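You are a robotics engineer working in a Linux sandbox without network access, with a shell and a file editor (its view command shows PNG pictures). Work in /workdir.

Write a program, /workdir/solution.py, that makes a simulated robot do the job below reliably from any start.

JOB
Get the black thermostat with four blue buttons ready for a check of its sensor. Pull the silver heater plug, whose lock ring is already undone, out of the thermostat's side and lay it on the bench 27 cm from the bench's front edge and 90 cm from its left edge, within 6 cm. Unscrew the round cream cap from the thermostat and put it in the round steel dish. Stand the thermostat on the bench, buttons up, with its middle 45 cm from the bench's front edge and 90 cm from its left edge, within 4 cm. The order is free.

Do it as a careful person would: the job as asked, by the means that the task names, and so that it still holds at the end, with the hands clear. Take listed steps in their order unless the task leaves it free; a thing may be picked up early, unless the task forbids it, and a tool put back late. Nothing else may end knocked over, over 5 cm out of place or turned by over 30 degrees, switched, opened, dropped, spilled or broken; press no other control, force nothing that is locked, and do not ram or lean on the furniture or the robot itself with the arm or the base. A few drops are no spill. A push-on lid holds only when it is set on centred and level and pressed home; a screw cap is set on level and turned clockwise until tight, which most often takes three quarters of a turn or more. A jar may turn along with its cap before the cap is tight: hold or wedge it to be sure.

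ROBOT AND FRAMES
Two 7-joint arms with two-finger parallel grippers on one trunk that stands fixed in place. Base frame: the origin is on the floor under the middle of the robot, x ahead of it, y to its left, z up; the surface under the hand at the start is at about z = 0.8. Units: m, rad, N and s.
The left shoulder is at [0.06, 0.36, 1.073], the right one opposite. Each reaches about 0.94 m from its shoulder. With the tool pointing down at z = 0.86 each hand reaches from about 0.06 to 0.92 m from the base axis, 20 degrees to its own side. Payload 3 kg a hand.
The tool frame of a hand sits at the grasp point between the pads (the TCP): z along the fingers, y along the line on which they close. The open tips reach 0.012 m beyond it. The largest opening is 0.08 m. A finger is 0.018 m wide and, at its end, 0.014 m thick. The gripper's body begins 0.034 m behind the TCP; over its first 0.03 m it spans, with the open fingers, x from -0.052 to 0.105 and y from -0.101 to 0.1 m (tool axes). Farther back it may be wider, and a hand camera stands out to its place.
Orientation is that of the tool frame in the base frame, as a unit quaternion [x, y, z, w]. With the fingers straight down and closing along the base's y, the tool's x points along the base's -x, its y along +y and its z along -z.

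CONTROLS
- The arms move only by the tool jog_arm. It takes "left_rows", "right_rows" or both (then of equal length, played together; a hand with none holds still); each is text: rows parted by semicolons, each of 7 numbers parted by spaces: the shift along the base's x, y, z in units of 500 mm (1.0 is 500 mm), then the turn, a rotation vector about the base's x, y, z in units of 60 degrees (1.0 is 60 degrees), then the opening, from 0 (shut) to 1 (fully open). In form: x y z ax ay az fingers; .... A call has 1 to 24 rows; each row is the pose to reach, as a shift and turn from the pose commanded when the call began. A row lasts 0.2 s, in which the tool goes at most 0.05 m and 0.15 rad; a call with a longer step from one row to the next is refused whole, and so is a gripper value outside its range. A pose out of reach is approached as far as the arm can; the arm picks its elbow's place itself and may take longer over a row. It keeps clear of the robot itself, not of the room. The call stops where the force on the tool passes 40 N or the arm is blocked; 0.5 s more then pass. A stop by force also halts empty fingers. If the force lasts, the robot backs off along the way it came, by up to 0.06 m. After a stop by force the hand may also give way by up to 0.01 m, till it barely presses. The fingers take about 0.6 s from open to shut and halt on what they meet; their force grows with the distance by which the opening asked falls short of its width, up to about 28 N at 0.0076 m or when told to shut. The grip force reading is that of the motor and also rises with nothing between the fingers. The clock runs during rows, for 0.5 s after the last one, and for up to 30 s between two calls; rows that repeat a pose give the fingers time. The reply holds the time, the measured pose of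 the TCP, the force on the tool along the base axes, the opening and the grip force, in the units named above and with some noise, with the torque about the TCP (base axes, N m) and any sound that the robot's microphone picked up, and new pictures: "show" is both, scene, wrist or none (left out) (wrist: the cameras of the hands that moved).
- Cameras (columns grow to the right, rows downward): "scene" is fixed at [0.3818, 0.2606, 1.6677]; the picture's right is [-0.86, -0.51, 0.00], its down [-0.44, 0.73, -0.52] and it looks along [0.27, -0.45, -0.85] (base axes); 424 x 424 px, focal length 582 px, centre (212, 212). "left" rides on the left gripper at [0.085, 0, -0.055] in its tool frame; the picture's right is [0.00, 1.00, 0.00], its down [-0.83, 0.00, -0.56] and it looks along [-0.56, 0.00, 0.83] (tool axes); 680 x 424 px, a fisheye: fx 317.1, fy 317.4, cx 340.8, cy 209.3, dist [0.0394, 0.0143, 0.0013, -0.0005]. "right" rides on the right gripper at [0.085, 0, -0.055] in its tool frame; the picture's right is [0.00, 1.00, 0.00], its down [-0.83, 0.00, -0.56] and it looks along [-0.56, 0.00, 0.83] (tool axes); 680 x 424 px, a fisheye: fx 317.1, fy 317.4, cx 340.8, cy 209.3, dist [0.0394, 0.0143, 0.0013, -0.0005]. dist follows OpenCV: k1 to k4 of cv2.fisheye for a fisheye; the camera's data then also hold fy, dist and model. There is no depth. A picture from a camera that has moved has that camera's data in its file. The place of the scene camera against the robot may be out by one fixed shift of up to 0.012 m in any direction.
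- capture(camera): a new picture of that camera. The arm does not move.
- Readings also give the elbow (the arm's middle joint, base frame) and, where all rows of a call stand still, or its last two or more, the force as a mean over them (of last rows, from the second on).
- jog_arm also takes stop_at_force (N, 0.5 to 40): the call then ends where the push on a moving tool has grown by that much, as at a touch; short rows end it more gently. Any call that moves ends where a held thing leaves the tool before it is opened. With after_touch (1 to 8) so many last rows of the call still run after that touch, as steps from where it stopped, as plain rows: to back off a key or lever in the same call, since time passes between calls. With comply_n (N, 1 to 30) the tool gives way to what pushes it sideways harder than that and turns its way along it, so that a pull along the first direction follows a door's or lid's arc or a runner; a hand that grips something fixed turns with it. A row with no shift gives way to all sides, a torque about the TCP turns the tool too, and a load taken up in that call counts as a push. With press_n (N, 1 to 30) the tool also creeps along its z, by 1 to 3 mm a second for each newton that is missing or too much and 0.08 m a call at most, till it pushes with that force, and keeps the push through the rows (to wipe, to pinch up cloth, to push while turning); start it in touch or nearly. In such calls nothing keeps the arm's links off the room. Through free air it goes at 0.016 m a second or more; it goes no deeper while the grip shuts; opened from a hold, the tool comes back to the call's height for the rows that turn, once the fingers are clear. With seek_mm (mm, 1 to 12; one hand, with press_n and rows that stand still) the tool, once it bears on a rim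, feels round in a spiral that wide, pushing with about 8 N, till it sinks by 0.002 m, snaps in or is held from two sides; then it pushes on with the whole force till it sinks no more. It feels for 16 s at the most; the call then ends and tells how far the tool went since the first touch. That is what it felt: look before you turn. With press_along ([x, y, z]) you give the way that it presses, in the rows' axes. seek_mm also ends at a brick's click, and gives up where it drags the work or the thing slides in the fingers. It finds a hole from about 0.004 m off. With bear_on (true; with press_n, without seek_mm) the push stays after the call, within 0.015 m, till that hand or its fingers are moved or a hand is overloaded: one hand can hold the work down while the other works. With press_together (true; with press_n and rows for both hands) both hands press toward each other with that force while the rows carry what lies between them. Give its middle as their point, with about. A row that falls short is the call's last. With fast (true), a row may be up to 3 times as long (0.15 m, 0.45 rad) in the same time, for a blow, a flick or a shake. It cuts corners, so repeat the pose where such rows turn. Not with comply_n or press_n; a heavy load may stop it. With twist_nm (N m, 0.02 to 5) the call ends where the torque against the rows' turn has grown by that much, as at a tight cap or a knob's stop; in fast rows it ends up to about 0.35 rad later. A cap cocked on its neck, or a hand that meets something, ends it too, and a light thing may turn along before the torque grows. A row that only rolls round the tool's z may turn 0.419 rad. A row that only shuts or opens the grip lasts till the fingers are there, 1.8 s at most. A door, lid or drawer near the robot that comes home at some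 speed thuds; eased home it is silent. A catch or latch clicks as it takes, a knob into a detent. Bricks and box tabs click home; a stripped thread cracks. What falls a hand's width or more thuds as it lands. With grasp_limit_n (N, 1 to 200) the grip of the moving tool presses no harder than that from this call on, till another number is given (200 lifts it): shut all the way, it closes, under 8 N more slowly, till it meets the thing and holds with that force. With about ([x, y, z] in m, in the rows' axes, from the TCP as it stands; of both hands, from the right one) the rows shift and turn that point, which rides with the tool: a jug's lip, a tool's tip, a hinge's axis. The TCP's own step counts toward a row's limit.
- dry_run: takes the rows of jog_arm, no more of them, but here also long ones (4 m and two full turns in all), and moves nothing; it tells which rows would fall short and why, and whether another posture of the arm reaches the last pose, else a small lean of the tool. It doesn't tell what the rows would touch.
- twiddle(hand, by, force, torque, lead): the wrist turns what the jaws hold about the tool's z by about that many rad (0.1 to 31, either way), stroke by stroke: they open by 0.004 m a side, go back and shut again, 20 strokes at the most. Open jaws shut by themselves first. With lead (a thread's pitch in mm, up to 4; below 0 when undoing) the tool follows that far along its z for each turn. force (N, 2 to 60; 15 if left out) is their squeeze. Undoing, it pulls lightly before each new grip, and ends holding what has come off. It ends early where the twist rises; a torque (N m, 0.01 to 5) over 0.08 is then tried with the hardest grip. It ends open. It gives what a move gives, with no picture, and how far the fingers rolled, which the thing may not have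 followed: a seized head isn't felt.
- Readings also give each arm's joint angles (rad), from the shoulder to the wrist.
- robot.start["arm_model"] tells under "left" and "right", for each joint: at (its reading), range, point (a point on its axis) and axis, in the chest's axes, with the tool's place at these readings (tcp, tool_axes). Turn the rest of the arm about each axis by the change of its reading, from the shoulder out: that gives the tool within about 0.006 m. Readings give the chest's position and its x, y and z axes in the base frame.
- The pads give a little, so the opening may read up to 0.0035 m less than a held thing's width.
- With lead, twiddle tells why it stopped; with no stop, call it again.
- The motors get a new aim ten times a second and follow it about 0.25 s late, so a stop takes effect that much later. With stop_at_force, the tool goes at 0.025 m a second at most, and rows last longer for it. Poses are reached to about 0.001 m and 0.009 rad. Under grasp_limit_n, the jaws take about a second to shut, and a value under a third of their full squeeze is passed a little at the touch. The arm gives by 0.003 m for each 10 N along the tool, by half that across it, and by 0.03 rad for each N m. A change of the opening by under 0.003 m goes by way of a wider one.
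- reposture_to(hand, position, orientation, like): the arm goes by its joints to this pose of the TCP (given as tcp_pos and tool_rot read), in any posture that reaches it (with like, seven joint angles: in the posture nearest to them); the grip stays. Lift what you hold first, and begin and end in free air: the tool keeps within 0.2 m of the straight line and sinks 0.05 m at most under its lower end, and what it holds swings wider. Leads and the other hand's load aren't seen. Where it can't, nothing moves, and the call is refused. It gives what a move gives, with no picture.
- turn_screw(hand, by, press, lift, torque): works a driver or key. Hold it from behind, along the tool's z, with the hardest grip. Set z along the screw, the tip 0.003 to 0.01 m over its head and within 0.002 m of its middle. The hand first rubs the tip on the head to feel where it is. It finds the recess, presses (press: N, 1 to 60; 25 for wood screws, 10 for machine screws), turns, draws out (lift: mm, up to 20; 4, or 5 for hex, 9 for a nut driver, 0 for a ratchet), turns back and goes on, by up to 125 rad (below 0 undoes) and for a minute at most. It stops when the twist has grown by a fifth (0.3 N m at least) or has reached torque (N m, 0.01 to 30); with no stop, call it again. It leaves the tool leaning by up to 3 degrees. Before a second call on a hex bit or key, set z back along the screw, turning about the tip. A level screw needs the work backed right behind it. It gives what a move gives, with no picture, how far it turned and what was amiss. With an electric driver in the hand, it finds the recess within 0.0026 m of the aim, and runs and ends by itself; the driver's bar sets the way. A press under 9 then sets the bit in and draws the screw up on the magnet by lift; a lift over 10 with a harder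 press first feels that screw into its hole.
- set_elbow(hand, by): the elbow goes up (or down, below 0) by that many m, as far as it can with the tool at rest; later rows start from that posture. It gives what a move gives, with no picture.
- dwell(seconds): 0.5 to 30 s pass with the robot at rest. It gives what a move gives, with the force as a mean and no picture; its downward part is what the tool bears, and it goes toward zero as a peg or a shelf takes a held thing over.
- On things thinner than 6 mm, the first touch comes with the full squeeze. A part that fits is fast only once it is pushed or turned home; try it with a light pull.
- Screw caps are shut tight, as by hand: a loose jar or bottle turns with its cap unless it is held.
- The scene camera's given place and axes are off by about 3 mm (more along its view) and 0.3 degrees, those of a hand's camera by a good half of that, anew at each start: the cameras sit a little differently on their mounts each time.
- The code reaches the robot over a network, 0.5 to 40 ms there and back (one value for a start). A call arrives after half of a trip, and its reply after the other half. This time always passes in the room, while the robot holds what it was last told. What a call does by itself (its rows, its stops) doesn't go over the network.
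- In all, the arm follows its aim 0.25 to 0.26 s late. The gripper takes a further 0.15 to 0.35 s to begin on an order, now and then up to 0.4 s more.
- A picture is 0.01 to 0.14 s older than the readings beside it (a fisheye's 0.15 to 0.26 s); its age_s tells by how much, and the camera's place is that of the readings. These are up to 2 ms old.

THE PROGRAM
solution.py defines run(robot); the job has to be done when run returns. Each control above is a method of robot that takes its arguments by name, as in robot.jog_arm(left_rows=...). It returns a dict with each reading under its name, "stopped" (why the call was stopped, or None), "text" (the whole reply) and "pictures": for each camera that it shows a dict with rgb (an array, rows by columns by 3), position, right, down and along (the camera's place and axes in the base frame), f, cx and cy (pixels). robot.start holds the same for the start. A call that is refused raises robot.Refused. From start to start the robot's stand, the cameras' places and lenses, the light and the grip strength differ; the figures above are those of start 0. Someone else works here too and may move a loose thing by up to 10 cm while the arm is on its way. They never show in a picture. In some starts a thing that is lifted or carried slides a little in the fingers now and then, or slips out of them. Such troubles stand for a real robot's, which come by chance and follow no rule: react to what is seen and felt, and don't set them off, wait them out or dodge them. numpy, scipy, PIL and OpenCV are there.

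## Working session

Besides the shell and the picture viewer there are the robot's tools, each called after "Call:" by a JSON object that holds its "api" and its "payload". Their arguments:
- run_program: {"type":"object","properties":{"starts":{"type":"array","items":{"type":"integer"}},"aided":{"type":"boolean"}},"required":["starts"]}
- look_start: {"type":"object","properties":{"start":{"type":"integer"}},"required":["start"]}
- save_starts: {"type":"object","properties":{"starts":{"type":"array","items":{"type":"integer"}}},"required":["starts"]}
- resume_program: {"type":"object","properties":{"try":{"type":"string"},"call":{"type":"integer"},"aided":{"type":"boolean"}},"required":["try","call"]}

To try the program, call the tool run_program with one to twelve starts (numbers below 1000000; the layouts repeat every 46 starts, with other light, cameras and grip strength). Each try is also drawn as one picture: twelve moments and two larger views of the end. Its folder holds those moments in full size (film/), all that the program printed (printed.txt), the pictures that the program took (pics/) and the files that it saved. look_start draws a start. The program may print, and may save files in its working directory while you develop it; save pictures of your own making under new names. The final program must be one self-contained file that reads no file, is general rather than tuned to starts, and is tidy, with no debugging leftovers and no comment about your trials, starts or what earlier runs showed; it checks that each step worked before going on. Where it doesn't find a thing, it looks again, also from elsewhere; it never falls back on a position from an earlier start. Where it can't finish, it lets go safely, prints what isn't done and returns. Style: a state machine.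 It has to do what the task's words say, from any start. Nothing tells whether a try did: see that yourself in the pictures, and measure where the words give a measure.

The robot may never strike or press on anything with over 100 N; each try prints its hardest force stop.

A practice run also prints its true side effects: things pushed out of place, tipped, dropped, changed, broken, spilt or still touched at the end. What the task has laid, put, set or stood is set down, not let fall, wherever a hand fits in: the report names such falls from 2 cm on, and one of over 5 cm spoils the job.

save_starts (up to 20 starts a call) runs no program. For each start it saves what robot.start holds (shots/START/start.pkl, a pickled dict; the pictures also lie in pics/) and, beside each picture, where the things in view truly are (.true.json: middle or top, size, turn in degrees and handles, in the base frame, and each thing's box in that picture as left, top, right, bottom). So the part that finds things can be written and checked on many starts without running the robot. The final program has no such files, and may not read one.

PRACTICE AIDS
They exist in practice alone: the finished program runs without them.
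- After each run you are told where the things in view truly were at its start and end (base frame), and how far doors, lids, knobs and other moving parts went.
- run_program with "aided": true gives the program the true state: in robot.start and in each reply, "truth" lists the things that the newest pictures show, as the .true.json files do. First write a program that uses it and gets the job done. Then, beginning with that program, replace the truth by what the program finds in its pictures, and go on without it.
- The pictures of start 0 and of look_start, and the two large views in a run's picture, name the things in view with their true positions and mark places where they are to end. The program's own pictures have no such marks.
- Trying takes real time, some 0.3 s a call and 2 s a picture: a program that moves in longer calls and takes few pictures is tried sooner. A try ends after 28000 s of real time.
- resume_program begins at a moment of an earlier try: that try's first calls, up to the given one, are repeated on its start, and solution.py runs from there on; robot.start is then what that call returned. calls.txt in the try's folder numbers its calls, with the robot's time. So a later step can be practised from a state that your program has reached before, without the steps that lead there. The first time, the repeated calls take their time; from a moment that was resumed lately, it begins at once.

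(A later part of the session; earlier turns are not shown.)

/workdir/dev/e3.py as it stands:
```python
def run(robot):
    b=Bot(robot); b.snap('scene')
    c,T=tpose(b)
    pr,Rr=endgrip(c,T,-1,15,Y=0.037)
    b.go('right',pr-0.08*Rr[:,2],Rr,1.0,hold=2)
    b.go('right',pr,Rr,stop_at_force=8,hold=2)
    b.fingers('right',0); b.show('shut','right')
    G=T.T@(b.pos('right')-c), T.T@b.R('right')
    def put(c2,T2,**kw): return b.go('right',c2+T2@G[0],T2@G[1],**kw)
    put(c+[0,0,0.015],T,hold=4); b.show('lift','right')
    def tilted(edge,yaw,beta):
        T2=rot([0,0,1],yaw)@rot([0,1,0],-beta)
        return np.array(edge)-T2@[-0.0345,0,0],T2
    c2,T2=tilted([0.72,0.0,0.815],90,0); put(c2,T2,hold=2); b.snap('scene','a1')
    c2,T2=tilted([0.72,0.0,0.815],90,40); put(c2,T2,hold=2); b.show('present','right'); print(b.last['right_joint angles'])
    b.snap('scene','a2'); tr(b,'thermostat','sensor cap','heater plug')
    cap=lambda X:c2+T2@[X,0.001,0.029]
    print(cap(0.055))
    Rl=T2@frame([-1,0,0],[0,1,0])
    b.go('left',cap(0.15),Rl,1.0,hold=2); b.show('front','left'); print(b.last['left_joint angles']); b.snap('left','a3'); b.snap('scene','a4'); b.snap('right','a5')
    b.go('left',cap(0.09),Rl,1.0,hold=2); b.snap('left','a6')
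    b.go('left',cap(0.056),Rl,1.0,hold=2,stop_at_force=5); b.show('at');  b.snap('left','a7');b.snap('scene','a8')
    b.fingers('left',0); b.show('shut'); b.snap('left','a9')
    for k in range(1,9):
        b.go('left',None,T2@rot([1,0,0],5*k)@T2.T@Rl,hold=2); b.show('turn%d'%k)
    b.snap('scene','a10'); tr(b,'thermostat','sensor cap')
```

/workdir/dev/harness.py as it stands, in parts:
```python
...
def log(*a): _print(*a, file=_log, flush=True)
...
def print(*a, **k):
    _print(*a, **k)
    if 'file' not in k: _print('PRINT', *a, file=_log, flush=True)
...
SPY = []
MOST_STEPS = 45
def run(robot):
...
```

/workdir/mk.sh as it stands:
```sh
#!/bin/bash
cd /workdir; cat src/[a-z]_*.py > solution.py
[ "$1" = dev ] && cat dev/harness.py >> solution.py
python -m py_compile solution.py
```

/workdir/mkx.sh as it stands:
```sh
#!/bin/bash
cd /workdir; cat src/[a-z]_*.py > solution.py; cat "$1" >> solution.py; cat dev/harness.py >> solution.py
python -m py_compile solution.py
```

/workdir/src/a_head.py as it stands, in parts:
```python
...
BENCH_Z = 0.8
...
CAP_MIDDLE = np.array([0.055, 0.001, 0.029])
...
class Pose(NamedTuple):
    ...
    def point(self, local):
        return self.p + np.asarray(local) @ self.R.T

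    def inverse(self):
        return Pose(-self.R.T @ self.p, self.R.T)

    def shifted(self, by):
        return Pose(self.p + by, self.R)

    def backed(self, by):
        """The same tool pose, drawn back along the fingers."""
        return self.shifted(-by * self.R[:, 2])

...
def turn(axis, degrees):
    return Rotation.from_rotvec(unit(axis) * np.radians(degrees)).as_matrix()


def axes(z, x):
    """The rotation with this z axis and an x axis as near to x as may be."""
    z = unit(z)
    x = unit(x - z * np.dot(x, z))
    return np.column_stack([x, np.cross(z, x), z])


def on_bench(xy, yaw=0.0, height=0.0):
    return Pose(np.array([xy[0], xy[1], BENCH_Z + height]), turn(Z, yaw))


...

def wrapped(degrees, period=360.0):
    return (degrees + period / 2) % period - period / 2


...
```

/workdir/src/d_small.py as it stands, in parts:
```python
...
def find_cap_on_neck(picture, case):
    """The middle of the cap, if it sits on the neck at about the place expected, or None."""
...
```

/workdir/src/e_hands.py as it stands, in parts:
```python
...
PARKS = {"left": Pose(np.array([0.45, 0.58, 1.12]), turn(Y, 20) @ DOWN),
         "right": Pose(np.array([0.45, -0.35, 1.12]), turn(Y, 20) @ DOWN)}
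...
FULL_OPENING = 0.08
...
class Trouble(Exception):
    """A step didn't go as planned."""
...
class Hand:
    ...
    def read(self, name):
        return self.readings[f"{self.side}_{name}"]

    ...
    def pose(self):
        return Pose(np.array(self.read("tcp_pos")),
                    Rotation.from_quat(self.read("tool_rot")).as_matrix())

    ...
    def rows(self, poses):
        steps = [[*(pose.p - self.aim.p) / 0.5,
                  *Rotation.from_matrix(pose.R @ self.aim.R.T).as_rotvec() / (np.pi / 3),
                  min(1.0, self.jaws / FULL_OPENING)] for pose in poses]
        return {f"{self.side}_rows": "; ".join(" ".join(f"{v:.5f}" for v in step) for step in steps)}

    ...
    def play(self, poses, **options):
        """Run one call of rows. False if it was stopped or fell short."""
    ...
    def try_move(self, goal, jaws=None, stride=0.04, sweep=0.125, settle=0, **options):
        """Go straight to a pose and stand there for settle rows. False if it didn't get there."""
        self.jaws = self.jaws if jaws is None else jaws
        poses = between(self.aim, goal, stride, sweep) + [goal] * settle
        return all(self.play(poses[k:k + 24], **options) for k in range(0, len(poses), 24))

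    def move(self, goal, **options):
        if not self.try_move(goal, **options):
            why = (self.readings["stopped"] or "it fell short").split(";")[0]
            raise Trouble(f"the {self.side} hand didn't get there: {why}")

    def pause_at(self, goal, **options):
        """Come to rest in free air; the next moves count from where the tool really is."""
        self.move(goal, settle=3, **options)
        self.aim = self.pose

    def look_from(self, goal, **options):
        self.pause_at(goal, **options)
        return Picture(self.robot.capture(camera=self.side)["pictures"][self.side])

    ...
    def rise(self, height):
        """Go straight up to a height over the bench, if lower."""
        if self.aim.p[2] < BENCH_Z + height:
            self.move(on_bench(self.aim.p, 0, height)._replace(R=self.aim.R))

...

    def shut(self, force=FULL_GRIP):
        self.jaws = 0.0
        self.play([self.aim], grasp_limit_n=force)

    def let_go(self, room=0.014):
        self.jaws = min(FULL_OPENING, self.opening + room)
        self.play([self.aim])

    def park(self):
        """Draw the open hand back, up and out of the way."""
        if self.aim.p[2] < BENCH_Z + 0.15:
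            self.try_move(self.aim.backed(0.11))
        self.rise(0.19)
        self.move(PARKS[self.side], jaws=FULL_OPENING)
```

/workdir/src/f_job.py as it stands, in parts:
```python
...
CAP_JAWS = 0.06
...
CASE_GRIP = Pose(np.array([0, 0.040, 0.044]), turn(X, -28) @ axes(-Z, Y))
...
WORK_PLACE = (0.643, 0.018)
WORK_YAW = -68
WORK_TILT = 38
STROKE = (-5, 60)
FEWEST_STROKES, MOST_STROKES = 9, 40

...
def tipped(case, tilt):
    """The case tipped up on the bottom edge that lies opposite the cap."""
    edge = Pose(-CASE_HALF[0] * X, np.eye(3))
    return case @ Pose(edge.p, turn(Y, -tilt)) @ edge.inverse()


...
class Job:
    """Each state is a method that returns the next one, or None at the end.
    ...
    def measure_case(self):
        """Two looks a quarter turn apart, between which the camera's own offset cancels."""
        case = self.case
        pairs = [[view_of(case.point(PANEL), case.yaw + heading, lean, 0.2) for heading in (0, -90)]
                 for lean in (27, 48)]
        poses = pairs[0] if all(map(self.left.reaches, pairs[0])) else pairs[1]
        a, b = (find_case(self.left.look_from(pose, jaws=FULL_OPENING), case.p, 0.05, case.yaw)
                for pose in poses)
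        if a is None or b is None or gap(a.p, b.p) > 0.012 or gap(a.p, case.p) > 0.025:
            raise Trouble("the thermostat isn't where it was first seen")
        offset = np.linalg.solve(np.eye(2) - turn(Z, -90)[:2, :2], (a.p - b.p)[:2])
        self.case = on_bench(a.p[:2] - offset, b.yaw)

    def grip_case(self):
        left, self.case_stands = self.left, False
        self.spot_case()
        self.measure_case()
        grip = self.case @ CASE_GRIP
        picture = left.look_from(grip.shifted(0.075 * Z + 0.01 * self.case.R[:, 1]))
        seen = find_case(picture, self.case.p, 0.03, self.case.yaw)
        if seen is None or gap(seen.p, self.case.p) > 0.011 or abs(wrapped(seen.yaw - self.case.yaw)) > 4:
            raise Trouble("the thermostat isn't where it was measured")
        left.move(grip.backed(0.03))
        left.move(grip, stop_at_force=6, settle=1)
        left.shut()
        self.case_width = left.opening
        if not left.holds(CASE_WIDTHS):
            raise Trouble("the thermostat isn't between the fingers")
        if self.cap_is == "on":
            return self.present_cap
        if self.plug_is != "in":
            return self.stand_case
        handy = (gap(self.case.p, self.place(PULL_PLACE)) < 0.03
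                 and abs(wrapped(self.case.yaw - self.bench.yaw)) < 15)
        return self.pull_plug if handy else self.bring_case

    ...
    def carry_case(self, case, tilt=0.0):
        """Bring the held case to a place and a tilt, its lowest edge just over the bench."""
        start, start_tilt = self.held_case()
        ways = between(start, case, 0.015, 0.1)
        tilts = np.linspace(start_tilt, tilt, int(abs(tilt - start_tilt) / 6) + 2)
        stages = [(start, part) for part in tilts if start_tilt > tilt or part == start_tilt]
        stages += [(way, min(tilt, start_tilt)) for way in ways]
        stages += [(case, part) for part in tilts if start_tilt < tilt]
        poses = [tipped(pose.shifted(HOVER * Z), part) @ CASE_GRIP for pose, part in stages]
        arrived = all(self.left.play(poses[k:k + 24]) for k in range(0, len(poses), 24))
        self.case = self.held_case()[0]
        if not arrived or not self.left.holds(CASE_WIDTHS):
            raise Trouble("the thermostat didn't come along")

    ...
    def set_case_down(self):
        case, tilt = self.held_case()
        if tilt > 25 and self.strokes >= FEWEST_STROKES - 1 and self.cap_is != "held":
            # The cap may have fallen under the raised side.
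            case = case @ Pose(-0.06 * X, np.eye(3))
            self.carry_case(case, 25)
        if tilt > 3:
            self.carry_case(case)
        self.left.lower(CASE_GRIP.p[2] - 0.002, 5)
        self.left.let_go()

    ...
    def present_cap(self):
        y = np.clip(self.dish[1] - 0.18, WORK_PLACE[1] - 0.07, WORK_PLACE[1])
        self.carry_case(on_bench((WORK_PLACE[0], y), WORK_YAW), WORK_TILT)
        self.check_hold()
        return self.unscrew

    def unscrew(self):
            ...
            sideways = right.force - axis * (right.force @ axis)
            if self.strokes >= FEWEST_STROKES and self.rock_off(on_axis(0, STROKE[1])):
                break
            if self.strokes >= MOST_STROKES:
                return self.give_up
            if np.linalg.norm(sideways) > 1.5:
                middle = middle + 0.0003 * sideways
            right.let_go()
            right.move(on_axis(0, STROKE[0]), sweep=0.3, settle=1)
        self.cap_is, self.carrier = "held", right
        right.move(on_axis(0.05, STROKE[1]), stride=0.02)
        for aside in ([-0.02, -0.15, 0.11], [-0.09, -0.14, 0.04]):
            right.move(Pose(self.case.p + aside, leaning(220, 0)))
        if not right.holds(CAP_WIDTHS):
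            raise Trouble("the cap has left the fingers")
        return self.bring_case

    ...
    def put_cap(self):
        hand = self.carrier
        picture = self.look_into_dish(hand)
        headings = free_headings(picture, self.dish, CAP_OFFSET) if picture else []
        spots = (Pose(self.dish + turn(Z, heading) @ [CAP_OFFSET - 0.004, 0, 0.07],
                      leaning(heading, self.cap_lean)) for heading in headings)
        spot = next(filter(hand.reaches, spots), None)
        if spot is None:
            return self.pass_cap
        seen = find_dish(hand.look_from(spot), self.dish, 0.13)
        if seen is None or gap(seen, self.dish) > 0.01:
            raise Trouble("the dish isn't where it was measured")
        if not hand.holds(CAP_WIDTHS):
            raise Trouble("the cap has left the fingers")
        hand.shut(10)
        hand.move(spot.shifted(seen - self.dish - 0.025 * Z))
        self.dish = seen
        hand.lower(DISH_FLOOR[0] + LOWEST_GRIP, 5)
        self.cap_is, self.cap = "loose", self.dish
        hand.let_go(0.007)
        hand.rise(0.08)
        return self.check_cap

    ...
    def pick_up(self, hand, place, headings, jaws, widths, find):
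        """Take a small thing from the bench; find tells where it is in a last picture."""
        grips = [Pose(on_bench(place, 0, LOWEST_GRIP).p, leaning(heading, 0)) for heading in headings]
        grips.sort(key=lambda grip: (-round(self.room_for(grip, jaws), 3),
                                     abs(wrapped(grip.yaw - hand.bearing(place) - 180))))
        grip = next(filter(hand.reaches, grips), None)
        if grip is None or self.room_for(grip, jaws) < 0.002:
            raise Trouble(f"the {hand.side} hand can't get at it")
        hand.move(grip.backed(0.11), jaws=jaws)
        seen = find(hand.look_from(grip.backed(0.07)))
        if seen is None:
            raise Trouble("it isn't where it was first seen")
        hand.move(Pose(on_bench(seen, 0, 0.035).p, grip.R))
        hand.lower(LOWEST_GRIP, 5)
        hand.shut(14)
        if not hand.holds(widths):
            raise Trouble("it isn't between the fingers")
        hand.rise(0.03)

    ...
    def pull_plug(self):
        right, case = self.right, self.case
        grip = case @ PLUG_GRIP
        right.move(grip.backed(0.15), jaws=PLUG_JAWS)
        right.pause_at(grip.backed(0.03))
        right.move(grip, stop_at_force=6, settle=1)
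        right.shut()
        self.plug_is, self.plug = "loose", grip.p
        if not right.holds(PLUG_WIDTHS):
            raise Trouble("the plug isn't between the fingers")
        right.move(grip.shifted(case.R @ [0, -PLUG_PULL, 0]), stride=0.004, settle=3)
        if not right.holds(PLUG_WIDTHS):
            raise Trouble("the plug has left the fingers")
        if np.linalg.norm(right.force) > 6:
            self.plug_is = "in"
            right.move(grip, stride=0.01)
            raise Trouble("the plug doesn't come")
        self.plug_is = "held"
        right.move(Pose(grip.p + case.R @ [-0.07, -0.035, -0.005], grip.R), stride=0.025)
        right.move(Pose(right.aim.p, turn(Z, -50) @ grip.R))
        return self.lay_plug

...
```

Call:
{"api": "resume_program", "payload": {"try": "031_start0", "call": 27, "aided": true}}

```text
start 0: the program ran to its end; ended at 52 s after 11 calls; force stops 0; side effects: thermostat tipped; thermostat is still touched; sensor cap is still touched; picture: runs/032_start0/film.png
truly, at the start (base frame, m): heater plug middle [0.664, -0.013, 0.832], turned 104.0 degrees; sensor housing middle [0.712, 0.051, 0.829], slid to 0.0 (shut 0.0, open 0.0); thermostat middle [0.67, 0.05, 0.828], turned -90.0 degrees; nut middle [0.448, 0.268, 0.818], turned -70.0 degrees; nut middle [0.458, 0.236, 0.818], turned -40.0 degrees; steel parts dish middle [0.44, 0.25, 0.821], turned -90.0 degrees; nut middle [0.422, 0.242, 0.818], turned -90.0 degrees; fan lock ring middle [0.615, -0.225, 0.808], turned to 360.0 degrees (shut 0.0, open 360.0); fan plug middle [0.616, -0.236, 0.807], turned 11.0 degrees; aa battery middle [0.987, -0.186, 1.092], turned 0.0 degrees; heater lock ring middle [0.664, -0.002, 0.832],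 turned to 360.0 degrees (shut 0.0, open 360.0); nut middle [0.976, -0.187, 1.016], turned -7.0 degrees; aa battery middle [0.995, -0.206, 1.092], turned 0.0 degrees; heater lead middle [0.645, 0.122, 0.805]; unit button middle [0.865, -0.12, 0.858], slid to -0.0 (shut 0.0, open 0.002); washer middle [0.976, -0.284, 1.013], turned -7.0 degrees
truly, at the end (base frame, m): heater plug middle [0.579, 0.04, 0.871], turned -85.0 degrees; sensor housing middle [0.656, 0.025, 0.885], slid to -0.0 (shut 0.0, open 0.0); thermostat middle [0.64, 0.053, 0.859], turned -161.0 degrees; work bench top [0.7, 0.05, 0.8], turned -90.0 degrees; sensor cap middle [0.661, 0.015, 0.894], turned -161.0 degrees; supply lead middle [0.658, 0.029, 0.819]; output socket middle [0.592, 0.045, 0.868], slid to 0.0 (shut 0.0, open 0.0); heater lock ring middle [0.589, 0.044, 0.869], turned to 360.0 degrees (shut 0.0, open 360.0); heater lead middle [0.605, 0.159, 0.813]; fan lock ring middle [0.615, -0.225, 0.808], turned to 360.0 degrees (shut 0.0, open 360.0); capacitor middle [0.8, 0.265, 0.807], turned -60.0 degrees; fan plug middle [0.616, -0.236, 0.807], turned 11.0 degrees; unit button middle [0.865, -0.12, 0.858], slid to -0.0 (shut 0.0, open 0.002); room thermometer middle [0.871, -0.121, 0.829], turned -102.0 degrees; socket switch middle [0.927, 0.15, 0.835], turned to 12.0 degrees (shut -12.0, open 12.0); terminal block middle [0.82, 0.295, 0.805], turned -78.0 degrees
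truly, parts that move: sensor housing slides from 0 (shut) to 0 (open) mm: 0 at the start, 0 to 0 on the way, -0 at the end; fan lock ring turns from 0 (shut) to 360 (open) degrees: 360 at the start, 360 to 360 on the way, 360 at the end; heater lock ring turns from 0 (shut) to 360 (open) degrees: 360 at the start, 360 to 360 on the way, 360 at the end; unit button slides from 0 (shut) to 2 (open) mm: -0 at the start, -0 to -0 on the way, -0 at the end; socket switch turns from -12 (shut) to 12 (open) degrees: 12 at the start, 12 to 12 on the way, 12 at the end; output socket slides from 0 (shut) to 0 (open) mm: 0 at the start, 0 to 0 on the way, 0 at the end
start o 0.0691 0.0457 F [ 0.3  0.1 -0.2] M [ 0.01 -0.02  0.01] tcp [53.9 -3.6 30.7] cap [55.  1. 31.] plug [ -7. -62.  34.] case [-0.  1. 29.] 28.2 28.4
5 o 0.0691 0.0454 F [ 1.   1.6 -1.2] M [-0.24  0.02 -0.04] tcp [53.7 -4.5 29.9] cap [54.  1. 30.] plug [ -8. -61.  31.] case [ 0.  1. 29.] 27.8 26.9
11 o 0.0691 0.0455 F [ 2.5 -0.6 -2.4] M [-0.37 -0.01  0.02] tcp [54.  -3.7 29.3] cap [55.  2. 30.] plug [ -6. -60.  29.] case [ 1.  2. 29.] 27.9 27.0
17 o 0.0691 0.0457 F [ 1.9  0.3 -2.5] M [-0.46 -0.07 -0.03] tcp [54.  -4.3 28.7] cap [56.  3. 30.] plug [ -6. -59.  29.] case [-0.  3. 29.] 28.5 26.8
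23 o 0.0691 0.0457 F [ 2.9 -2.7 -2. ] M [-0.3  -0.13 -0.04] tcp [54.  -4.7 27.5] cap [55.  4. 31.] plug [ -6. -58.  28.] case [ 0.  4. 29.] 28.4 27.4
29 o 0.0691 0.0448 F [ 4.9 -3.6 -2.9] M [-0.4  -0.1  -0.07] tcp [53.3 -4.8 26.5] cap [55.  6. 31.] plug [ -6. -57.  29.] case [-1.  5. 30.] 27.6 25.1
35 o 0.0691 0.0444 F [ 4.2 -3.9 -3.5] M [-0.45 -0.08 -0.01] tcp [53.4 -4.9 25. ] cap [55.  7. 32.] plug [ -6. -56.  29.] case [-0.  6. 31.] 28.2 23.4
41 o 0.0691 0.0424 F [ 6.4 -6.  -6.6] M [-0.21 -0.07 -0.03] tcp [53.5 -4.8 23.2] cap [55.  8. 33.] plug [ -6. -55.  30.] case [-1.  8. 31.] 28.1 24.9
47 o 0.0691 0.0406 F [ 6.8 -6.2 -7.8] M [-0.31 -0.11 -0.06] tcp [53.7 -5.2 22.3] cap [55.  9. 35.] plug [ -6. -55.  31.] case [-1.  8. 32.] 27.8 26.4
53 o 0.0698 0.0189 F [  2.3 -13.3 -11. ] M [0.1  0.04 0.08] tcp [53.2 -6.9 22.6] cap [56. 13. 45.] plug [ -2. -53.  56.] case [ 1.  9. 43.] 28.1 6.2
59 o 0.0697 0.0 F [-1.1 -1.5 -1.1] M [-0.01  0.03 -0.  ] tcp [51.5 -8.4 23.5] cap [57. 16. 46.] plug [ -1. -51.  61.] case [ 1. 11. 45.] 27.8 21.6
```

```bash
cd /workdir && cat > dev/x5.py <<'EOF'

def run(robot):
    job = Job(robot); right, left = job.right, job.left
    def err(h): 
        return np.round(1000 * (h.pose.p - h.aim.p), 1), np.round(1000 * Rotation.from_matrix(h.pose.R @ h.aim.R.T).as_rotvec())
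    case = tipped(on_bench(WORK_PLACE, WORK_YAW), WORK_TILT).shifted(0.1 * Z)
    axis, middle = case.R[:, 0], case.point(CAP_MIDDLE)
    def on_axis(out, roll):
        return Pose(middle + axis * out, case.R @ turn(X, roll) @ axes(-X, -Y))
    def show(tag): print(tag, robot.t, *err(right))
    def hold():
        right.readings.update(robot.dwell(seconds=1.5)); show('   dwell')
    right.move(PARKS['right'], settle=3); show('park'); hold()
    print(robot.last['text'])
    print([k for k in robot.last])
    right.move(on_axis(0.145, 0)); show('far')
    right.move(on_axis(0.065, -5), settle=3); show('near'); hold()
    right.move(on_axis(0.065, 60), settle=3, sweep=0.3); show('roll'); hold()
    right.move(on_axis(0.02, -5)); show('2cm')
    right.move(on_axis(0, -5), stop_at_force=6, settle=1); show('in')
    for k in range(2):
        right.move(on_axis(0, 60), sweep=0.3, settle=3); show('60')
        right.move(on_axis(0, -5), sweep=0.3, settle=1); show('-5')
    print(robot.dry_run(**right.rows([on_axis(0.01, -5)]))['text'])
    g = PARKS['right']
    r = robot.reposture_to(hand='right', position=list(g.p), orientation=list(Rotation.from_matrix(g.R).as_quat()), like=robot.start['right_joint angles'])
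    right.readings.update(r); right.aim = g; show('repost'); print(r['text']); hold()
    right.move(on_axis(0.145, 0)); show('far')
    right.move(on_axis(0.065, -5), settle=3); show('near')
    right.move(on_axis(0.02, -5)); show('2cm')
    right.move(on_axis(0, -5), stop_at_force=6, settle=1); show('in')
EOF
./mkx.sh dev/x5.py
```

```text
(no output)
```

Call:
{"api": "run_program", "payload": {"starts": [0], "aided": true}}

```text
start 0: the program ran to its end; ended at 36 s after 20 calls; force stops 0; side effects: none; picture: runs/033_start0/film.png
truly, at the start (base frame, m): heater plug middle [0.664, -0.013, 0.832], turned 104.0 degrees; sensor housing middle [0.712, 0.051, 0.829], slid to 0.0 (shut 0.0, open 0.0); thermostat middle [0.67, 0.05, 0.828], turned -90.0 degrees; nut middle [0.448, 0.268, 0.818], turned -70.0 degrees; nut middle [0.458, 0.236, 0.818], turned -40.0 degrees; steel parts dish middle [0.44, 0.25, 0.821], turned -90.0 degrees; nut middle [0.422, 0.242, 0.818], turned -90.0 degrees; fan lock ring middle [0.615, -0.225, 0.808], turned to 360.0 degrees (shut 0.0, open 360.0); fan plug middle [0.616, -0.236, 0.807], turned 11.0 degrees; aa battery middle [0.987, -0.186, 1.092], turned 0.0 degrees; heater lock ring middle [0.664, -0.002, 0.832], turned to 360.0 degrees (shut 0.0, open 360.0); nut middle [0.976, -0.187, 1.016], turned -7.0 degrees; aa battery middle [0.995, -0.206, 1.092], turned 0.0 degrees; heater lead middle [0.645, 0.122, 0.805]; unit button middle [0.865, -0.12, 0.858], slid to -0.0 (shut 0.0, open 0.002); washer middle [0.976, -0.284, 1.013], turned -7.0 degrees
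truly, at the end (base frame, m): heater plug middle [0.664, -0.013, 0.832], turned 104.0 degrees; sensor housing middle [0.712, 0.051, 0.829], slid to 0.0 (shut 0.0, open 0.0); thermostat middle [0.67, 0.05, 0.828], turned -90.0 degrees; power button middle [0.663, 0.023, 0.855], slid to -0.0 (shut 0.0, open 0.001); settings button middle [0.678, 0.023, 0.855], slid to -0.0 (shut 0.0, open 0.001); down arrow button middle [0.663, 0.075, 0.855], slid to -0.0 (shut 0.0, open 0.001); up arrow button middle [0.678, 0.075, 0.855], slid to -0.0 (shut 0.0, open 0.001); heater lock ring middle [0.664, -0.002, 0.832], turned to 360.0 degrees (shut 0.0, open 360.0); output socket middle [0.664, 0.001, 0.832], slid to 0.0 (shut 0.0, open 0.0); sensor cap middle [0.725, 0.051, 0.829], turned -90.0 degrees; supply lead middle [0.729, -0.009, 0.807]; heater lead middle [0.645, 0.122, 0.805]; unit button middle [0.865, -0.12, 0.858], slid to -0.0 (shut 0.0, open 0.002); fan lock ring middle [0.615, -0.225, 0.808], turned to 360.0 degrees (shut 0.0, open 360.0); nut middle [0.448, 0.268, 0.818], turned -70.0 degrees; nut middle [0.458, 0.236, 0.818], turned -40.0 degrees
truly, parts that move: sensor housing slides from 0 (shut) to 0 (open) mm: 0 at the start, 0 to 0 on the way, 0 at the end; fan lock ring turns from 0 (shut) to 360 (open) degrees: 360 at the start, 360 to 360 on the way, 360 at the end; heater lock ring turns from 0 (shut) to 360 (open) degrees: 360 at the start, 360 to 360 on the way, 360 at the end; unit button slides from 0 (shut) to 2 (open) mm: -0 at the start, -0 to -0 on the way, -0 at the end; socket switch turns from -12 (shut) to 12 (open) degrees: 12 at the start, 12 to 12 on the way, 12 at the end; power button slides from 0 (shut) to 1 (open) mm: -0 at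 the start, -0 to -0 on the way, -0 at the end; settings button slides from 0 (shut) to 1 (open) mm: -0 at the start, -0 to -0 on the way, -0 at the end; down arrow button slides from 0 (shut) to 1 (open) mm: -0 at the start, -0 to -0 on the way, -0 at the end
0.01, -0.03, -0.01]
left_opening: 0.0799
left_grasp_force: 0.0
left_joint angles: [0.059, -0.314, 0.106, 2.33, 0.037, 1.126, 0.145]
left_elbow: [0.0385, 0.3536, 1.3997]
right_tcp_pos: [0.4495, -0.3503, 1.1183]
right_tool_rot: [0.0, 0.985, -0.001, -0.174]
right_force: [0.3, 0.0, -0.5]
right_mean force: [-0.13, -0.03, 0.09]
right_moment: [0.0, -0.03, -0.04]
right_opening: 0.0799
right_grasp_force: 0.1
right_joint angles: [0.07, -0.29, -0.044, 2.217, -0.003, 1.564, 0.031]
right_elbow: [0.0484, -0.3668, 1.3985]
chest position: [-0.0001, 0.0, 1.0729]
chest axes: [[1.0, 0.0, 0.0], [0.0, 1.0, 0.0], [0.0, 0.0, 1.0]]
['stopped', 'text', 'time', 'left_tcp_pos', 'left_tool_rot', 'left_force', 'left_moment', 'left_opening', 'left_grasp_force', 'left_joint angles', 'left_elbow', 'right_tcp_pos', 'right_tool_rot', 'right_force', 'right_moment', 'right_opening', 'right_grasp_force', 'right_joint angles', 'right_elbow', 'chest position', 'chest axes', 'truth', 'pictures', 'arm_model', 'left_mean force', 'right_mean force', "right joints allow a turn about the tool's z of"]
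far 6.9 [3.1 0.6 1.7] [-5.  2.  0.]
near 8.4 [2.9 1.3 1.1] [-2. -2.  2.]
   dwell 10.4 [2.9 1.3 1.2] [-2. -2.  2.]
roll 12.4 [ 0.9  0.2 -0.5] [-2.  1. -1.]
   dwell 14.4 [ 0.9  0.2 -0.5] [-2.  1. -1.]
2cm 16.9 [-0.2 -0.4 -0.6] [-0. -2. -3.]
in 18.4 [-0.7 -0.1 -0.8] [-0. -1.  0.]
60 20.3 [-0.2  0.3  0.2] [-5.  0.  1.]
-5 21.9 [-0.2  0.7 -0.1] [-0. -2.  2.]
60 23.8 [-0.1  0.6 -0.4] [-1. -3. -3.]
-5 25.4 [-0.  -0.  -0.5] [-1.  2. -1.]
every row is in reach
repost 27.6 [-0.1  0.1  0.7] [ 4. -3. -1.]
time: 27.6
left_tcp_pos: [0.5044, 0.2814, 1.1004]
left_tool_rot: [0.0, 1.0, 0.0, 0.0]
left_force: [-0.2, 0.3, 0.2]
left_moment: [-0.01, 0.06, 0.0]
left_opening: 0.0799
left_grasp_force: 0.0
left_joint angles: [0.059, -0.314, 0.106, 2.33, 0.037, 1.124, 0.145]
left_elbow: [0.0386, 0.3508, 1.3999]
right_tcp_pos: [0.4499, -0.3499, 1.1207]
right_tool_rot: [0.0, 0.985, 0.002, -0.172]
right_force: [0.4, 0.9, 0.6]
right_moment: [-0.02, -0.03, 0.02]
right_opening: 0.0799
right_grasp_force: 0.1
right_joint angles: [-0.045, -0.293, 0.059, 2.213, 0.024, 1.566, 0.005]
right_elbow: [0.0474, -0.3553, 1.399]
chest position: [0.0, 0.0, 1.0729]
chest axes: [[1.0, -0.0002, -0.0001], [0.0002, 1.0, -0.0001], [0.0001, 0.0001, 1.0]]
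   dwell 29.6 [-0.4 -0.2 -0.2] [ 4. -1. -1.]
far 32.0 [-2.3  2.6  0.8] [-1.  4.  3.]
near 33.5 [-0.5  1.4  2.3] [-0. -2.  2.]
2cm 34.4 [-2.3 -0.   1.6] [-0. -2.  2.]
in 36.0 [-1.7  1.1  1.5] [-0. -2.  2.]
```

```bash
cd /workdir && python - <<'EOF'
import re
p='src/a_head.py'; s=open(p).read()
s=s.replace('''def wrapped(degrees''','''def pivot(a, b, axis, degrees):
    """The point about which a turn by this angle takes a to b."""
    return (a + b) / 2 + np.cross(axis, b - a) / (2 * np.tan(np.radians(degrees) / 2))


def wrapped(degrees''')
open(p,'w').write(s)
p='src/e_hands.py'; s=open(p).read()
s=s.replace('''    def pause_at(self, goal, **options):
        """Come to rest in free air; the next moves count from where the tool really is."""
        self.move(goal, settle=3, **options)
        self.aim = self.pose

    def look_from(self, goal, **options):
        self.pause_at(goal, **options)
''','''    def home_in(self, goal, within=0.001, **options):
        """Go to a pose and take out the miss that the joints' friction leaves."""
        for _ in range(4):
            self.move(goal, settle=1, **options)
            if np.linalg.norm(self.pose.p - goal.p) < within:
                return
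            self.aim = Pose(self.pose.p, goal.R)

    def look_from(self, goal, **options):
        self.move(goal, settle=3, **options)
''')
s=s.replace('''    def shut(self, force''','''    def bear_down(self, force):
        """Press what is held onto the bench, and keep pressing till this hand moves again."""
        self.play([self.aim] * 8, press_n=force, press_along=[0, 0, -1], bear_on=True)
        self.aim = self.pose

    def shut(self, force''')
open(p,'w').write(s)
EOF
cat > dev/x4.py <<'EOF'
OFF = np.array([0, -0.0046, 0])
def run(robot):
    job = Job(robot); right, left = job.right, job.left
    left.bear_down(12); print(robot.last['text'][:200], left.force, left.pose.p)
    case = left.pose @ CASE_GRIP.inverse()
    axis, middle = case.R[:, 0], case.point(CAP_MIDDLE)
    def on_axis(out, roll):
        return Pose(middle + axis * out, case.R @ turn(X, roll) @ axes(-X, -Y))
    def rep(tag):
        t = robot.truth; r = robot.last
        loc = lambda n: np.round(1000 * case.inverse().point(t[n]['centre']))
        print(tag, 'o', right.opening, 'F', np.round(case.R.T @ right.force, 1), 'M', np.round(case.R.T @ r['right_moment'], 2)[0], 'tcp', np.round(1000 * case.inverse().point(right.pose.p), 1), 'cap', loc('sensor cap'), 'plug', loc('heater plug'), 'LF', r['left_force'][2])
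    right.move(on_axis(0.145, 60))
    a, b = (find_cap_on_neck(right.look_from(on_axis(0.065, roll), jaws=CAP_JAWS), case) for roll in (60, -5))
    c = pivot(a, b, axis, -65)
    print('seen', *(np.round(1000 * case.inverse().point(v), 1) for v in (a, b, c, robot.truth['sensor cap']['centre'])))
    middle = c + case.R @ OFF
    right.move(on_axis(0.02, -5))
    right.home_in(on_axis(0, -5), stop_at_force=6); rep('in')
    right.shut(); rep('shut')
    for a in range(5, 61, 11):
        ok = right.try_move(on_axis(0, a), settle=1)
        rep(a)
        if not ok: break
    right.let_go(); right.move(on_axis(0.05, 60))
    a0 = left.aim
    left.move(a0.shifted(0.005 * Z), settle=2); print('lifted', 1000 * (left.pose.p - a0.p), left.force)
EOF
./mkx.sh dev/x4.py
```

```text
(no output)
```

Call:
{"api": "resume_program", "payload": {"try": "031_start0", "call": 21, "aided": true}}

```text
start 0: the program ran to its end; ended at 60 s after 20 calls; force stops 0; side effects: thermostat tipped; thermostat is still touched; picture: runs/034_start0/film.png
truly, at the start (base frame, m): heater plug middle [0.664, -0.013, 0.832], turned 104.0 degrees; sensor housing middle [0.712, 0.051, 0.829], slid to 0.0 (shut 0.0, open 0.0); thermostat middle [0.67, 0.05, 0.828], turned -90.0 degrees; nut middle [0.448, 0.268, 0.818], turned -70.0 degrees; nut middle [0.458, 0.236, 0.818], turned -40.0 degrees; steel parts dish middle [0.44, 0.25, 0.821], turned -90.0 degrees; nut middle [0.422, 0.242, 0.818], turned -90.0 degrees; fan lock ring middle [0.615, -0.225, 0.808], turned to 360.0 degrees (shut 0.0, open 360.0); fan plug middle [0.616, -0.236, 0.807], turned 11.0 degrees; aa battery middle [0.987, -0.186, 1.092], turned 0.0 degrees; heater lock ring middle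 [0.664, -0.002, 0.832], turned to 360.0 degrees (shut 0.0, open 360.0); nut middle [0.976, -0.187, 1.016], turned -7.0 degrees; aa battery middle [0.995, -0.206, 1.092], turned 0.0 degrees; heater lead middle [0.645, 0.122, 0.805]; unit button middle [0.865, -0.12, 0.858], slid to -0.0 (shut 0.0, open 0.002); washer middle [0.976, -0.284, 1.013], turned -7.0 degrees
truly, at the end (base frame, m): heater plug middle [0.572, 0.026, 0.843], turned -68.0 degrees; sensor housing middle [0.646, 0.013, 0.87], slid to 0.0 (shut 0.0, open 0.0); thermostat middle [0.633, 0.042, 0.844], turned -158.0 degrees; work bench top [0.7, 0.05, 0.8], turned -90.0 degrees; sensor cap middle [0.65, 0.003, 0.879], turned -113.0 degrees; supply lead middle [0.666, 0.02, 0.81]; heater lock ring middle [0.582, 0.03, 0.843], turned to 360.0 degrees (shut 0.0, open 360.0); heater lead middle [0.604, 0.157, 0.806]; fan lock ring middle [0.615, -0.225, 0.808], turned to 360.0 degrees (shut 0.0, open 360.0); unit button middle [0.865, -0.12, 0.858], slid to -0.0 (shut 0.0, open 0.002); fan plug middle [0.616, -0.236, 0.807], turned 11.0 degrees; room thermometer middle [0.871, -0.121, 0.829], turned -102.0 degrees; capacitor middle [0.8, 0.265, 0.807], turned -60.0 degrees; nut middle [0.458, 0.236, 0.818], turned -40.0 degrees; socket switch middle [0.927, 0.15, 0.835], turned to 12.0 degrees (shut -12.0, open 12.0); terminal block middle [0.82, 0.295, 0.805], turned -78.0 degrees
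truly, parts that move: sensor housing slides from 0 (shut) to 0 (open) mm: 0 at the start, 0 to 0 on the way, 0 at the end; fan lock ring turns from 0 (shut) to 360 (open) degrees: 360 at the start, 360 to 360 on the way, 360 at the end; heater lock ring turns from 0 (shut) to 360 (open) degrees: 360 at the start, 360 to 360 on the way, 360 at the end; unit button slides from 0 (shut) to 2 (open) mm: -0 at the start, -0 to -0 on the way, -0 at the end; socket switch turns from -12 (shut) to 12 (open) degrees: 12 at the start, 12 to 12 on the way, 12 at the end; output socket slides from 0 (shut) to 0 (open) mm: 0 at the start, 0 to 0 on the way, 0 at the end
time: 34.0
left_tcp_pos: [0.6677, 0.0646, 0.8548]
left_tool_rot: [0.914, 0.101, -0.167, 0.355]
left_force: [-2.0, 0.9, 10.4]
left_mean force: [-2.08, 0.78, 8.95]
left_still pressing with: 12
left_mome [-2.08  0.78  8.95] [0.6677 0.0646 0.8548]
seen [55.   1.1 27.6] [55.  -1.1 29.5] [55.   1.5 30.3] [55.1  1.6 30. ]
in o 0.0599 F [ 0.5  0.3 -0.1] M -0.02 tcp [55.1 -3.5 29.8] cap [55.  2. 30.] plug [ -7. -62.  33.] LF 11.3
shut o 0.0455 F [-0.1  0.3  0.1] M 0.01 tcp [55.1 -3.  30.3] cap [55.  2. 30.] plug [ -7. -62.  33.] LF 11.1
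5 o 0.0452 F [-0.2  1.5  0.1] M -0.6 tcp [54.9 -2.9 29.7] cap [55.  2. 30.] plug [ -6. -62.  33.] LF 11.4
16 o 0.0452 F [ 1.2  2.3 -0.9] M -0.47 tcp [55.  -3.2 29.1] cap [55.  2. 30.] plug [ -6. -62.  33.] LF 8.5
27 o 0.0452 F [ 2.4  3.4 -1.2] M -0.21 tcp [54.9 -3.5 28.3] cap [55.  1. 30.] plug [ -7. -63.  34.] LF 10.7
38 o 0.0452 F [ 0.9  2.  -1.2] M -0.03 tcp [54.8 -3.1 27.8] cap [55.  1. 30.] plug [ -7. -63.  34.] LF 9.3
49 o 0.0452 F [ 0.7  1.5 -1.4] M -0.03 tcp [54.6 -2.1 27.5] cap [55.  1. 31.] plug [ -8. -62.  34.] LF 9.4
60 o 0.0452 F [ 3.2  2.5 -1.4] M -0.04 tcp [54.6 -1.6 27.3] cap [55.  1. 32.] plug [ -8. -62.  34.] LF 8.7
lifted [-1.1  0.6  0.5] [ 0.15  0.21 -1.62]
```

```bash
cd /workdir && python - <<'EOF'
def sub(p, pairs):
    s=open(p).read()
    for a,b in pairs:
        assert s.count(a)==1,(s.count(a),a)
        s=s.replace(a,b)
    open(p,'w').write(s)
sub('src/e_hands.py',[
('''        self.aim = self.pose
        self.jaws = 0.0 if''','''        self.posture = self.read("joint angles")
        self.aim = self.pose
        self.jaws = 0.0 if'''),
('''        self.rise(0.19)
        self.move(PARKS[self.side], jaws=FULL_OPENING)
''','''        goal = PARKS[self.side]
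        if self.aim.p[2] < BENCH_Z + 0.19:
            self.try_move(on_bench(self.aim.p, 0, 0.19)._replace(R=self.aim.R))
        if not self.try_move(goal, jaws=FULL_OPENING):
            self.readings.update(self.robot.reposture_to(
                hand=self.side, position=list(goal.p), like=list(self.posture),
                orientation=list(Rotation.from_matrix(goal.R).as_quat())))
            self.aim = self.pose
'''),
])
sub('src/f_job.py',[
('''        offset = np.linalg.solve(np.eye(2) - turn(Z, -90)[:2, :2], (a.p - b.p)[:2])
        self.case = on_bench(a.p[:2] - offset, b.yaw)
''','''        self.case = on_bench(pivot(a.p, b.p, Z, -90), b.yaw)
'''),
('''        left.move(grip.backed(0.03))
        left.move(grip, stop_at_force=6, settle=1)
''','''        left.home_in(grip.backed(0.03), within=0.002)
        left.home_in(grip, stop_at_force=6)
'''),
('''        arrived = all(self.left.play(poses''','''        self.left.home_in(poses[0], within=0.0015)
        arrived = all(self.left.play(poses'''),
('''        if tilt > 3:
            self.carry_case(case)
''','''        if tilt > 3:
            self.carry_case(on_bench(case.p, self.bench.yaw))
'''),
('''        self.carry_case(on_bench((WORK_PLACE[0], y), WORK_YAW), WORK_TILT)
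''','''        self.carry_case(on_bench((WORK_PLACE[0], y), WORK_YAW), WORK_TILT)
        self.left.bear_down(HOLD_DOWN)
'''),
('''WORK_TILT = 38
''','''WORK_TILT = 38
HOLD_DOWN = 12
'''),
('''        right.move(on_axis(0.145, 0))
        seen = find_cap_on_neck(right.look_from(on_axis(0.065, STROKE[0]), jaws=CAP_JAWS), case)
        if seen is None and self.strokes >= FEWEST_STROKES - 1:
            self.cap_is, self.cap = "loose", middle
        if seen is None or np.linalg.norm(seen - middle) > 0.01:
            raise Trouble("the cap isn't where the left hand should be holding it")
        middle = seen
        right.move(on_axis(0.02, STROKE[0]))
        right.move(on_axis(0, STROKE[0]), stop_at_force=6, settle=1)
        while True:
''','''        right.move(on_axis(0.145, STROKE[1]), jaws=CAP_JAWS)
        a, b = (find_cap_on_neck(right.look_from(on_axis(0.065, roll), sweep=0.3), case)
                for roll in STROKE[::-1])
        if a is None and b is None and self.strokes >= FEWEST_STROKES - 1:
            self.cap_is, self.cap = "loose", middle
        seen = None if a is None or b is None else pivot(a, b, axis, STROKE[0] - STROKE[1])
        if seen is None or np.linalg.norm(seen - middle) > 0.01:
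            raise Trouble("the cap isn't where the left hand should be holding it")
        middle = seen
        right.move(on_axis(0.02, STROKE[0]))
        right.home_in(on_axis(0, STROKE[0]), stop_at_force=6)
        while True:
'''),
('''            right.move(on_axis(0, STROKE[0]), sweep=0.3, settle=1)
''','''            right.home_in(on_axis(0, STROKE[0]), within=0.0015, sweep=0.3)
'''),
('''        hand.move(spot.shifted(seen - self.dish - 0.025 * Z))
''','''        hand.home_in(spot.shifted(seen - self.dish - 0.025 * Z), within=0.0015)
'''),
('''        hand.move(Pose(on_bench(seen, 0, 0.035).p, grip.R))
''','''        hand.home_in(Pose(on_bench(seen, 0, 0.035).p, grip.R), within=0.0015)
'''),
('''        right.pause_at(grip.backed(0.03))
        right.move(grip, stop_at_force=6, settle=1)
''','''        right.home_in(grip.backed(0.03), within=0.002)
        right.home_in(grip, stop_at_force=6)
'''),
])
s=open('dev/harness.py').read()
s=s.replace("MOST_STEPS = 45","MOST_STEPS = 36")
open('dev/harness.py','w').write(s)
EOF
cat > lg.sh <<'EOF'
#!/bin/bash
# lg.sh RUNPREFIX : short log
for d in /workdir/runs/$1*; do echo "== $d"; grep -v "^  \." $d/log.txt | cut -c1-${2:-150}; done
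EOF
chmod +x lg.sh; ./mk.sh dev
```

```text
(no output)
```

Call:
{"api": "run_program", "payload": {"starts": [0], "aided": true}}

```text
start 0: the program ran to its end; ended at 229 s after 148 calls; force stops 0; side effects: none; picture: runs/035_start0/film.png
truly, at the start (base frame, m): heater plug middle [0.664, -0.013, 0.832], turned 104.0 degrees; sensor housing middle [0.712, 0.051, 0.829], slid to 0.0 (shut 0.0, open 0.0); thermostat middle [0.67, 0.05, 0.828], turned -90.0 degrees; nut middle [0.448, 0.268, 0.818], turned -70.0 degrees; nut middle [0.458, 0.236, 0.818], turned -40.0 degrees; steel parts dish middle [0.44, 0.25, 0.821], turned -90.0 degrees; nut middle [0.422, 0.242, 0.818], turned -90.0 degrees; fan lock ring middle [0.615, -0.225, 0.808], turned to 360.0 degrees (shut 0.0, open 360.0); fan plug middle [0.616, -0.236, 0.807], turned 11.0 degrees; aa battery middle [0.987, -0.186, 1.092], turned 0.0 degrees; heater lock ring middle [0.664, -0.002, 0.832], turned to 360.0 degrees (shut 0.0, open 360.0); nut middle [0.976, -0.187, 1.016], turned -7.0 degrees; aa battery middle [0.995, -0.206, 1.092], turned 0.0 degrees; heater lead middle [0.645, 0.122, 0.805]; unit button middle [0.865, -0.12, 0.858], slid to -0.0 (shut 0.0, open 0.002); washer middle [0.976, -0.284, 1.013], turned -7.0 degrees
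truly, at the end (base frame, m): heater plug middle [0.59, 0.017, 0.807], turned 180.0 degrees; sensor housing middle [0.797, 0.014, 0.832], slid to 0.0 (shut 0.0, open 0.0); thermostat middle [0.758, 0.0, 0.83], turned -71.0 degrees; work bench top [0.7, 0.05, 0.8], turned -90.0 degrees; cross screwdriver middle [0.62, 0.65, 0.815], turned -78.0 degrees; fan plug middle [0.616, -0.236, 0.807], turned 11.0 degrees; fan lock ring middle [0.615, -0.225, 0.808], turned to 360.0 degrees (shut 0.0, open 360.0); sensor cap middle [0.412, 0.278, 0.822], turned -70.0 degrees; fan lead middle [0.732, -0.432, 0.802]; nut middle [0.446, 0.27, 0.818], turned -67.0 degrees; pencil middle [0.68, -0.562, 0.804], turned -4.0 degrees; warming plate middle [0.715, 0.41, 0.808], turned -90.0 degrees
truly, parts that move: sensor housing slides from 0 (shut) to 0 (open) mm: 0 at the start, 0 to 0 on the way, 0 at the end; fan lock ring turns from 0 (shut) to 360 (open) degrees: 360 at the start, 360 to 360 on the way, 360 at the end; heater lock ring turns from 0 (shut) to 360 (open) degrees: 360 at the start, 360 to 360 on the way, 360 at the end; unit button slides from 0 (shut) to 2 (open) mm: -0 at the start, -0 to -0 on the way, -0 at the end; socket switch turns from -12 (shut) to 12 (open) degrees: 12 at the start, 12 to 12 on the way, 12 at the end; power button slides from 0 (shut) to 1 (open) mm: -0 at the start, -0 to -0 on the way, -0 at the end; settings button slides from 0 (shut) to 1 (open) mm: -0 at the start, -0 to -0 on the way, -0 at the end; down arrow button slides from 0 (shut) to 1 (open) mm: -0 at the start, -0 to -0 on the way, -0 at the end
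Done: the cap is in the dish; the plug and the thermostat are at their places.
```

```bash
cd /workdir && ./lg.sh 035 | head -90
```

```text
== /workdir/runs/035_start0
      TRUE 0.0 heater plug [0.664, -0.013, 0.832] 104.0 90
      TRUE 0.0 thermostat [0.67, 0.05, 0.828] -90.0 0
      TRUE 0.0 steel parts dish [0.44, 0.25, 0.821] -90.0 0
      TRUE 1.9 sensor cap [0.725, 0.051, 0.829] -90.0 90
   find_dish p003_survey_left [0.4355 0.2495 0.8   ]  err [-5. -1.]
   find_bench p007_survey_left [0.31  0.898 0.8  ] 0.0 err 
   find_case p008_grip_case_scene [0.6693 0.0448 0.8   ] -0.1 err [-1. -5.]
   find_case p013_grip_case_left [0.6693 0.0494 0.8   ] -0.1 err [-1. -1.]
   find_case p015_grip_case_left [0.6694 0.0509 0.8   ] -0.1 err [-1.  1.]
   find_case p017_grip_case_left [0.6698 0.0527 0.8   ] -0.1 err [-0.  3.]
      TRUE 34.5 heater plug [0.574, 0.022, 0.843] -65.0 91
      TRUE 34.5 thermostat [0.634, 0.04, 0.845] -156.0 38
      TRUE 34.5 sensor cap [0.652, 0.001, 0.88] -156.0 52
   find_cap_on_neck p027_unscrew_right [0.6525 0.0006 0.8769]  err [ 1. -0. -1.]
   find_cap_on_neck p029_unscrew_right [0.6504 0.0002 0.8775]  err [-2. -1. -1.]
      TRUE 108.4 sensor cap [0.654, -0.005, 0.886] 48.0 51
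      TRUE 109.6 sensor cap [0.667, -0.035, 0.911] 48.0 51
      TRUE 112.1 sensor cap [0.624, -0.132, 0.911] 17.0 1
      TRUE 113.2 sensor cap [0.554, -0.12, 0.843] 17.0 0
      TRUE 116.7 heater plug [0.575, 0.026, 0.845] -67.0 91
      TRUE 122.1 heater plug [0.664, -0.016, 0.836] -155.0 90
      TRUE 122.1 thermostat [0.67, 0.047, 0.832] -91.0 0
   STOP 75 123.1 bring_case/clear/set_case_down stopped in row 1 (left hand): the force on the tool changed by as much as was asked; the commanded pos
      TRUE 130.1 sensor cap [0.554, -0.118, 0.874] 17.0 1
      TRUE 133.9 sensor cap [0.476, 0.211, 0.875] -71.0 31
   find_dish p083_put_cap_right [0.443  0.2495 0.8   ]  err [ 3. -1.]
      TRUE 135.8 sensor cap [0.426, 0.274, 0.872] -76.0 30
   find_dish p086_put_cap_right [0.437 0.251 0.8  ]  err [-3.  1.]
      TRUE 138.1 sensor cap [0.419, 0.277, 0.848] -75.0 30
      TRUE 139.9 sensor cap [0.416, 0.275, 0.846] -76.0 30
      TRUE 141.6 sensor cap [0.416, 0.274, 0.832] -75.0 29
      TRUE 143.4 sensor cap [0.412, 0.278, 0.822] -70.0 0
   find_dish p097_check_cap_right [0.437 0.251 0.8  ]  err [-1.  0.]
   find_loose_cap p097_check_cap_right [0.412  0.2759 0.8215]  err [-0. -2.]
   find_case p100_grip_case_scene [0.668 0.043 0.8  ] -1.2 err [-1. -5.]
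   find_case p104_grip_case_left [0.6685 0.0481 0.8   ] -1.2 err [-0.  0.]
   find_case p106_grip_case_left [0.6674 0.0484 0.8   ] -1.5 err [-2.  0.]
   find_case p108_grip_case_left [0.6683 0.0449 0.8   ] -1.9 err [-1. -3.]
      TRUE 185.6 heater plug [0.66, -0.015, 0.835] -22.0 89
      TRUE 188.1 heater plug [0.659, -0.042, 0.835] -9.0 90
   SOUND 121 188.1 heard: pop
      TRUE 189.2 heater plug [0.587, -0.047, 0.83] -5.0 90
      TRUE 191.1 heater plug [0.593, -0.049, 0.829] -56.0 90
      TRUE 192.2 heater plug [0.584, 0.0, 0.829] -56.0 90
      TRUE 193.8 heater plug [0.584, 0.001, 0.815] -57.0 90
   STOP 125 193.8 lay_plug stopped in row 1 (right hand): the force on the tool changed by as much as was asked; the commanded pose now l
      TRUE 195.0 heater plug [0.59, 0.017, 0.807] 180.0 92
      TRUE 203.8 thermostat [0.758, -0.001, 0.83] -71.0 2
   STOP 132 204.8 stand_case/clear/set_case_down stopped in row 1 (left hand): the force on the tool changed by as much as was asked; the commanded po
   find_plug p139_check_plug_right [ 0.5857 -0.0034  0.8065] 50.0 err [ -4. -20.]
   find_case p142_check_case_scene None  err 
   SHORT 143 check_case/spot_case
   find_case p146_check_case_left [ 0.7582 -0.001   0.8   ] 18.4 err [ 0. -1.]
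PRINT Done: the cap is in the dish; the plug and the thermostat are at their places.
```

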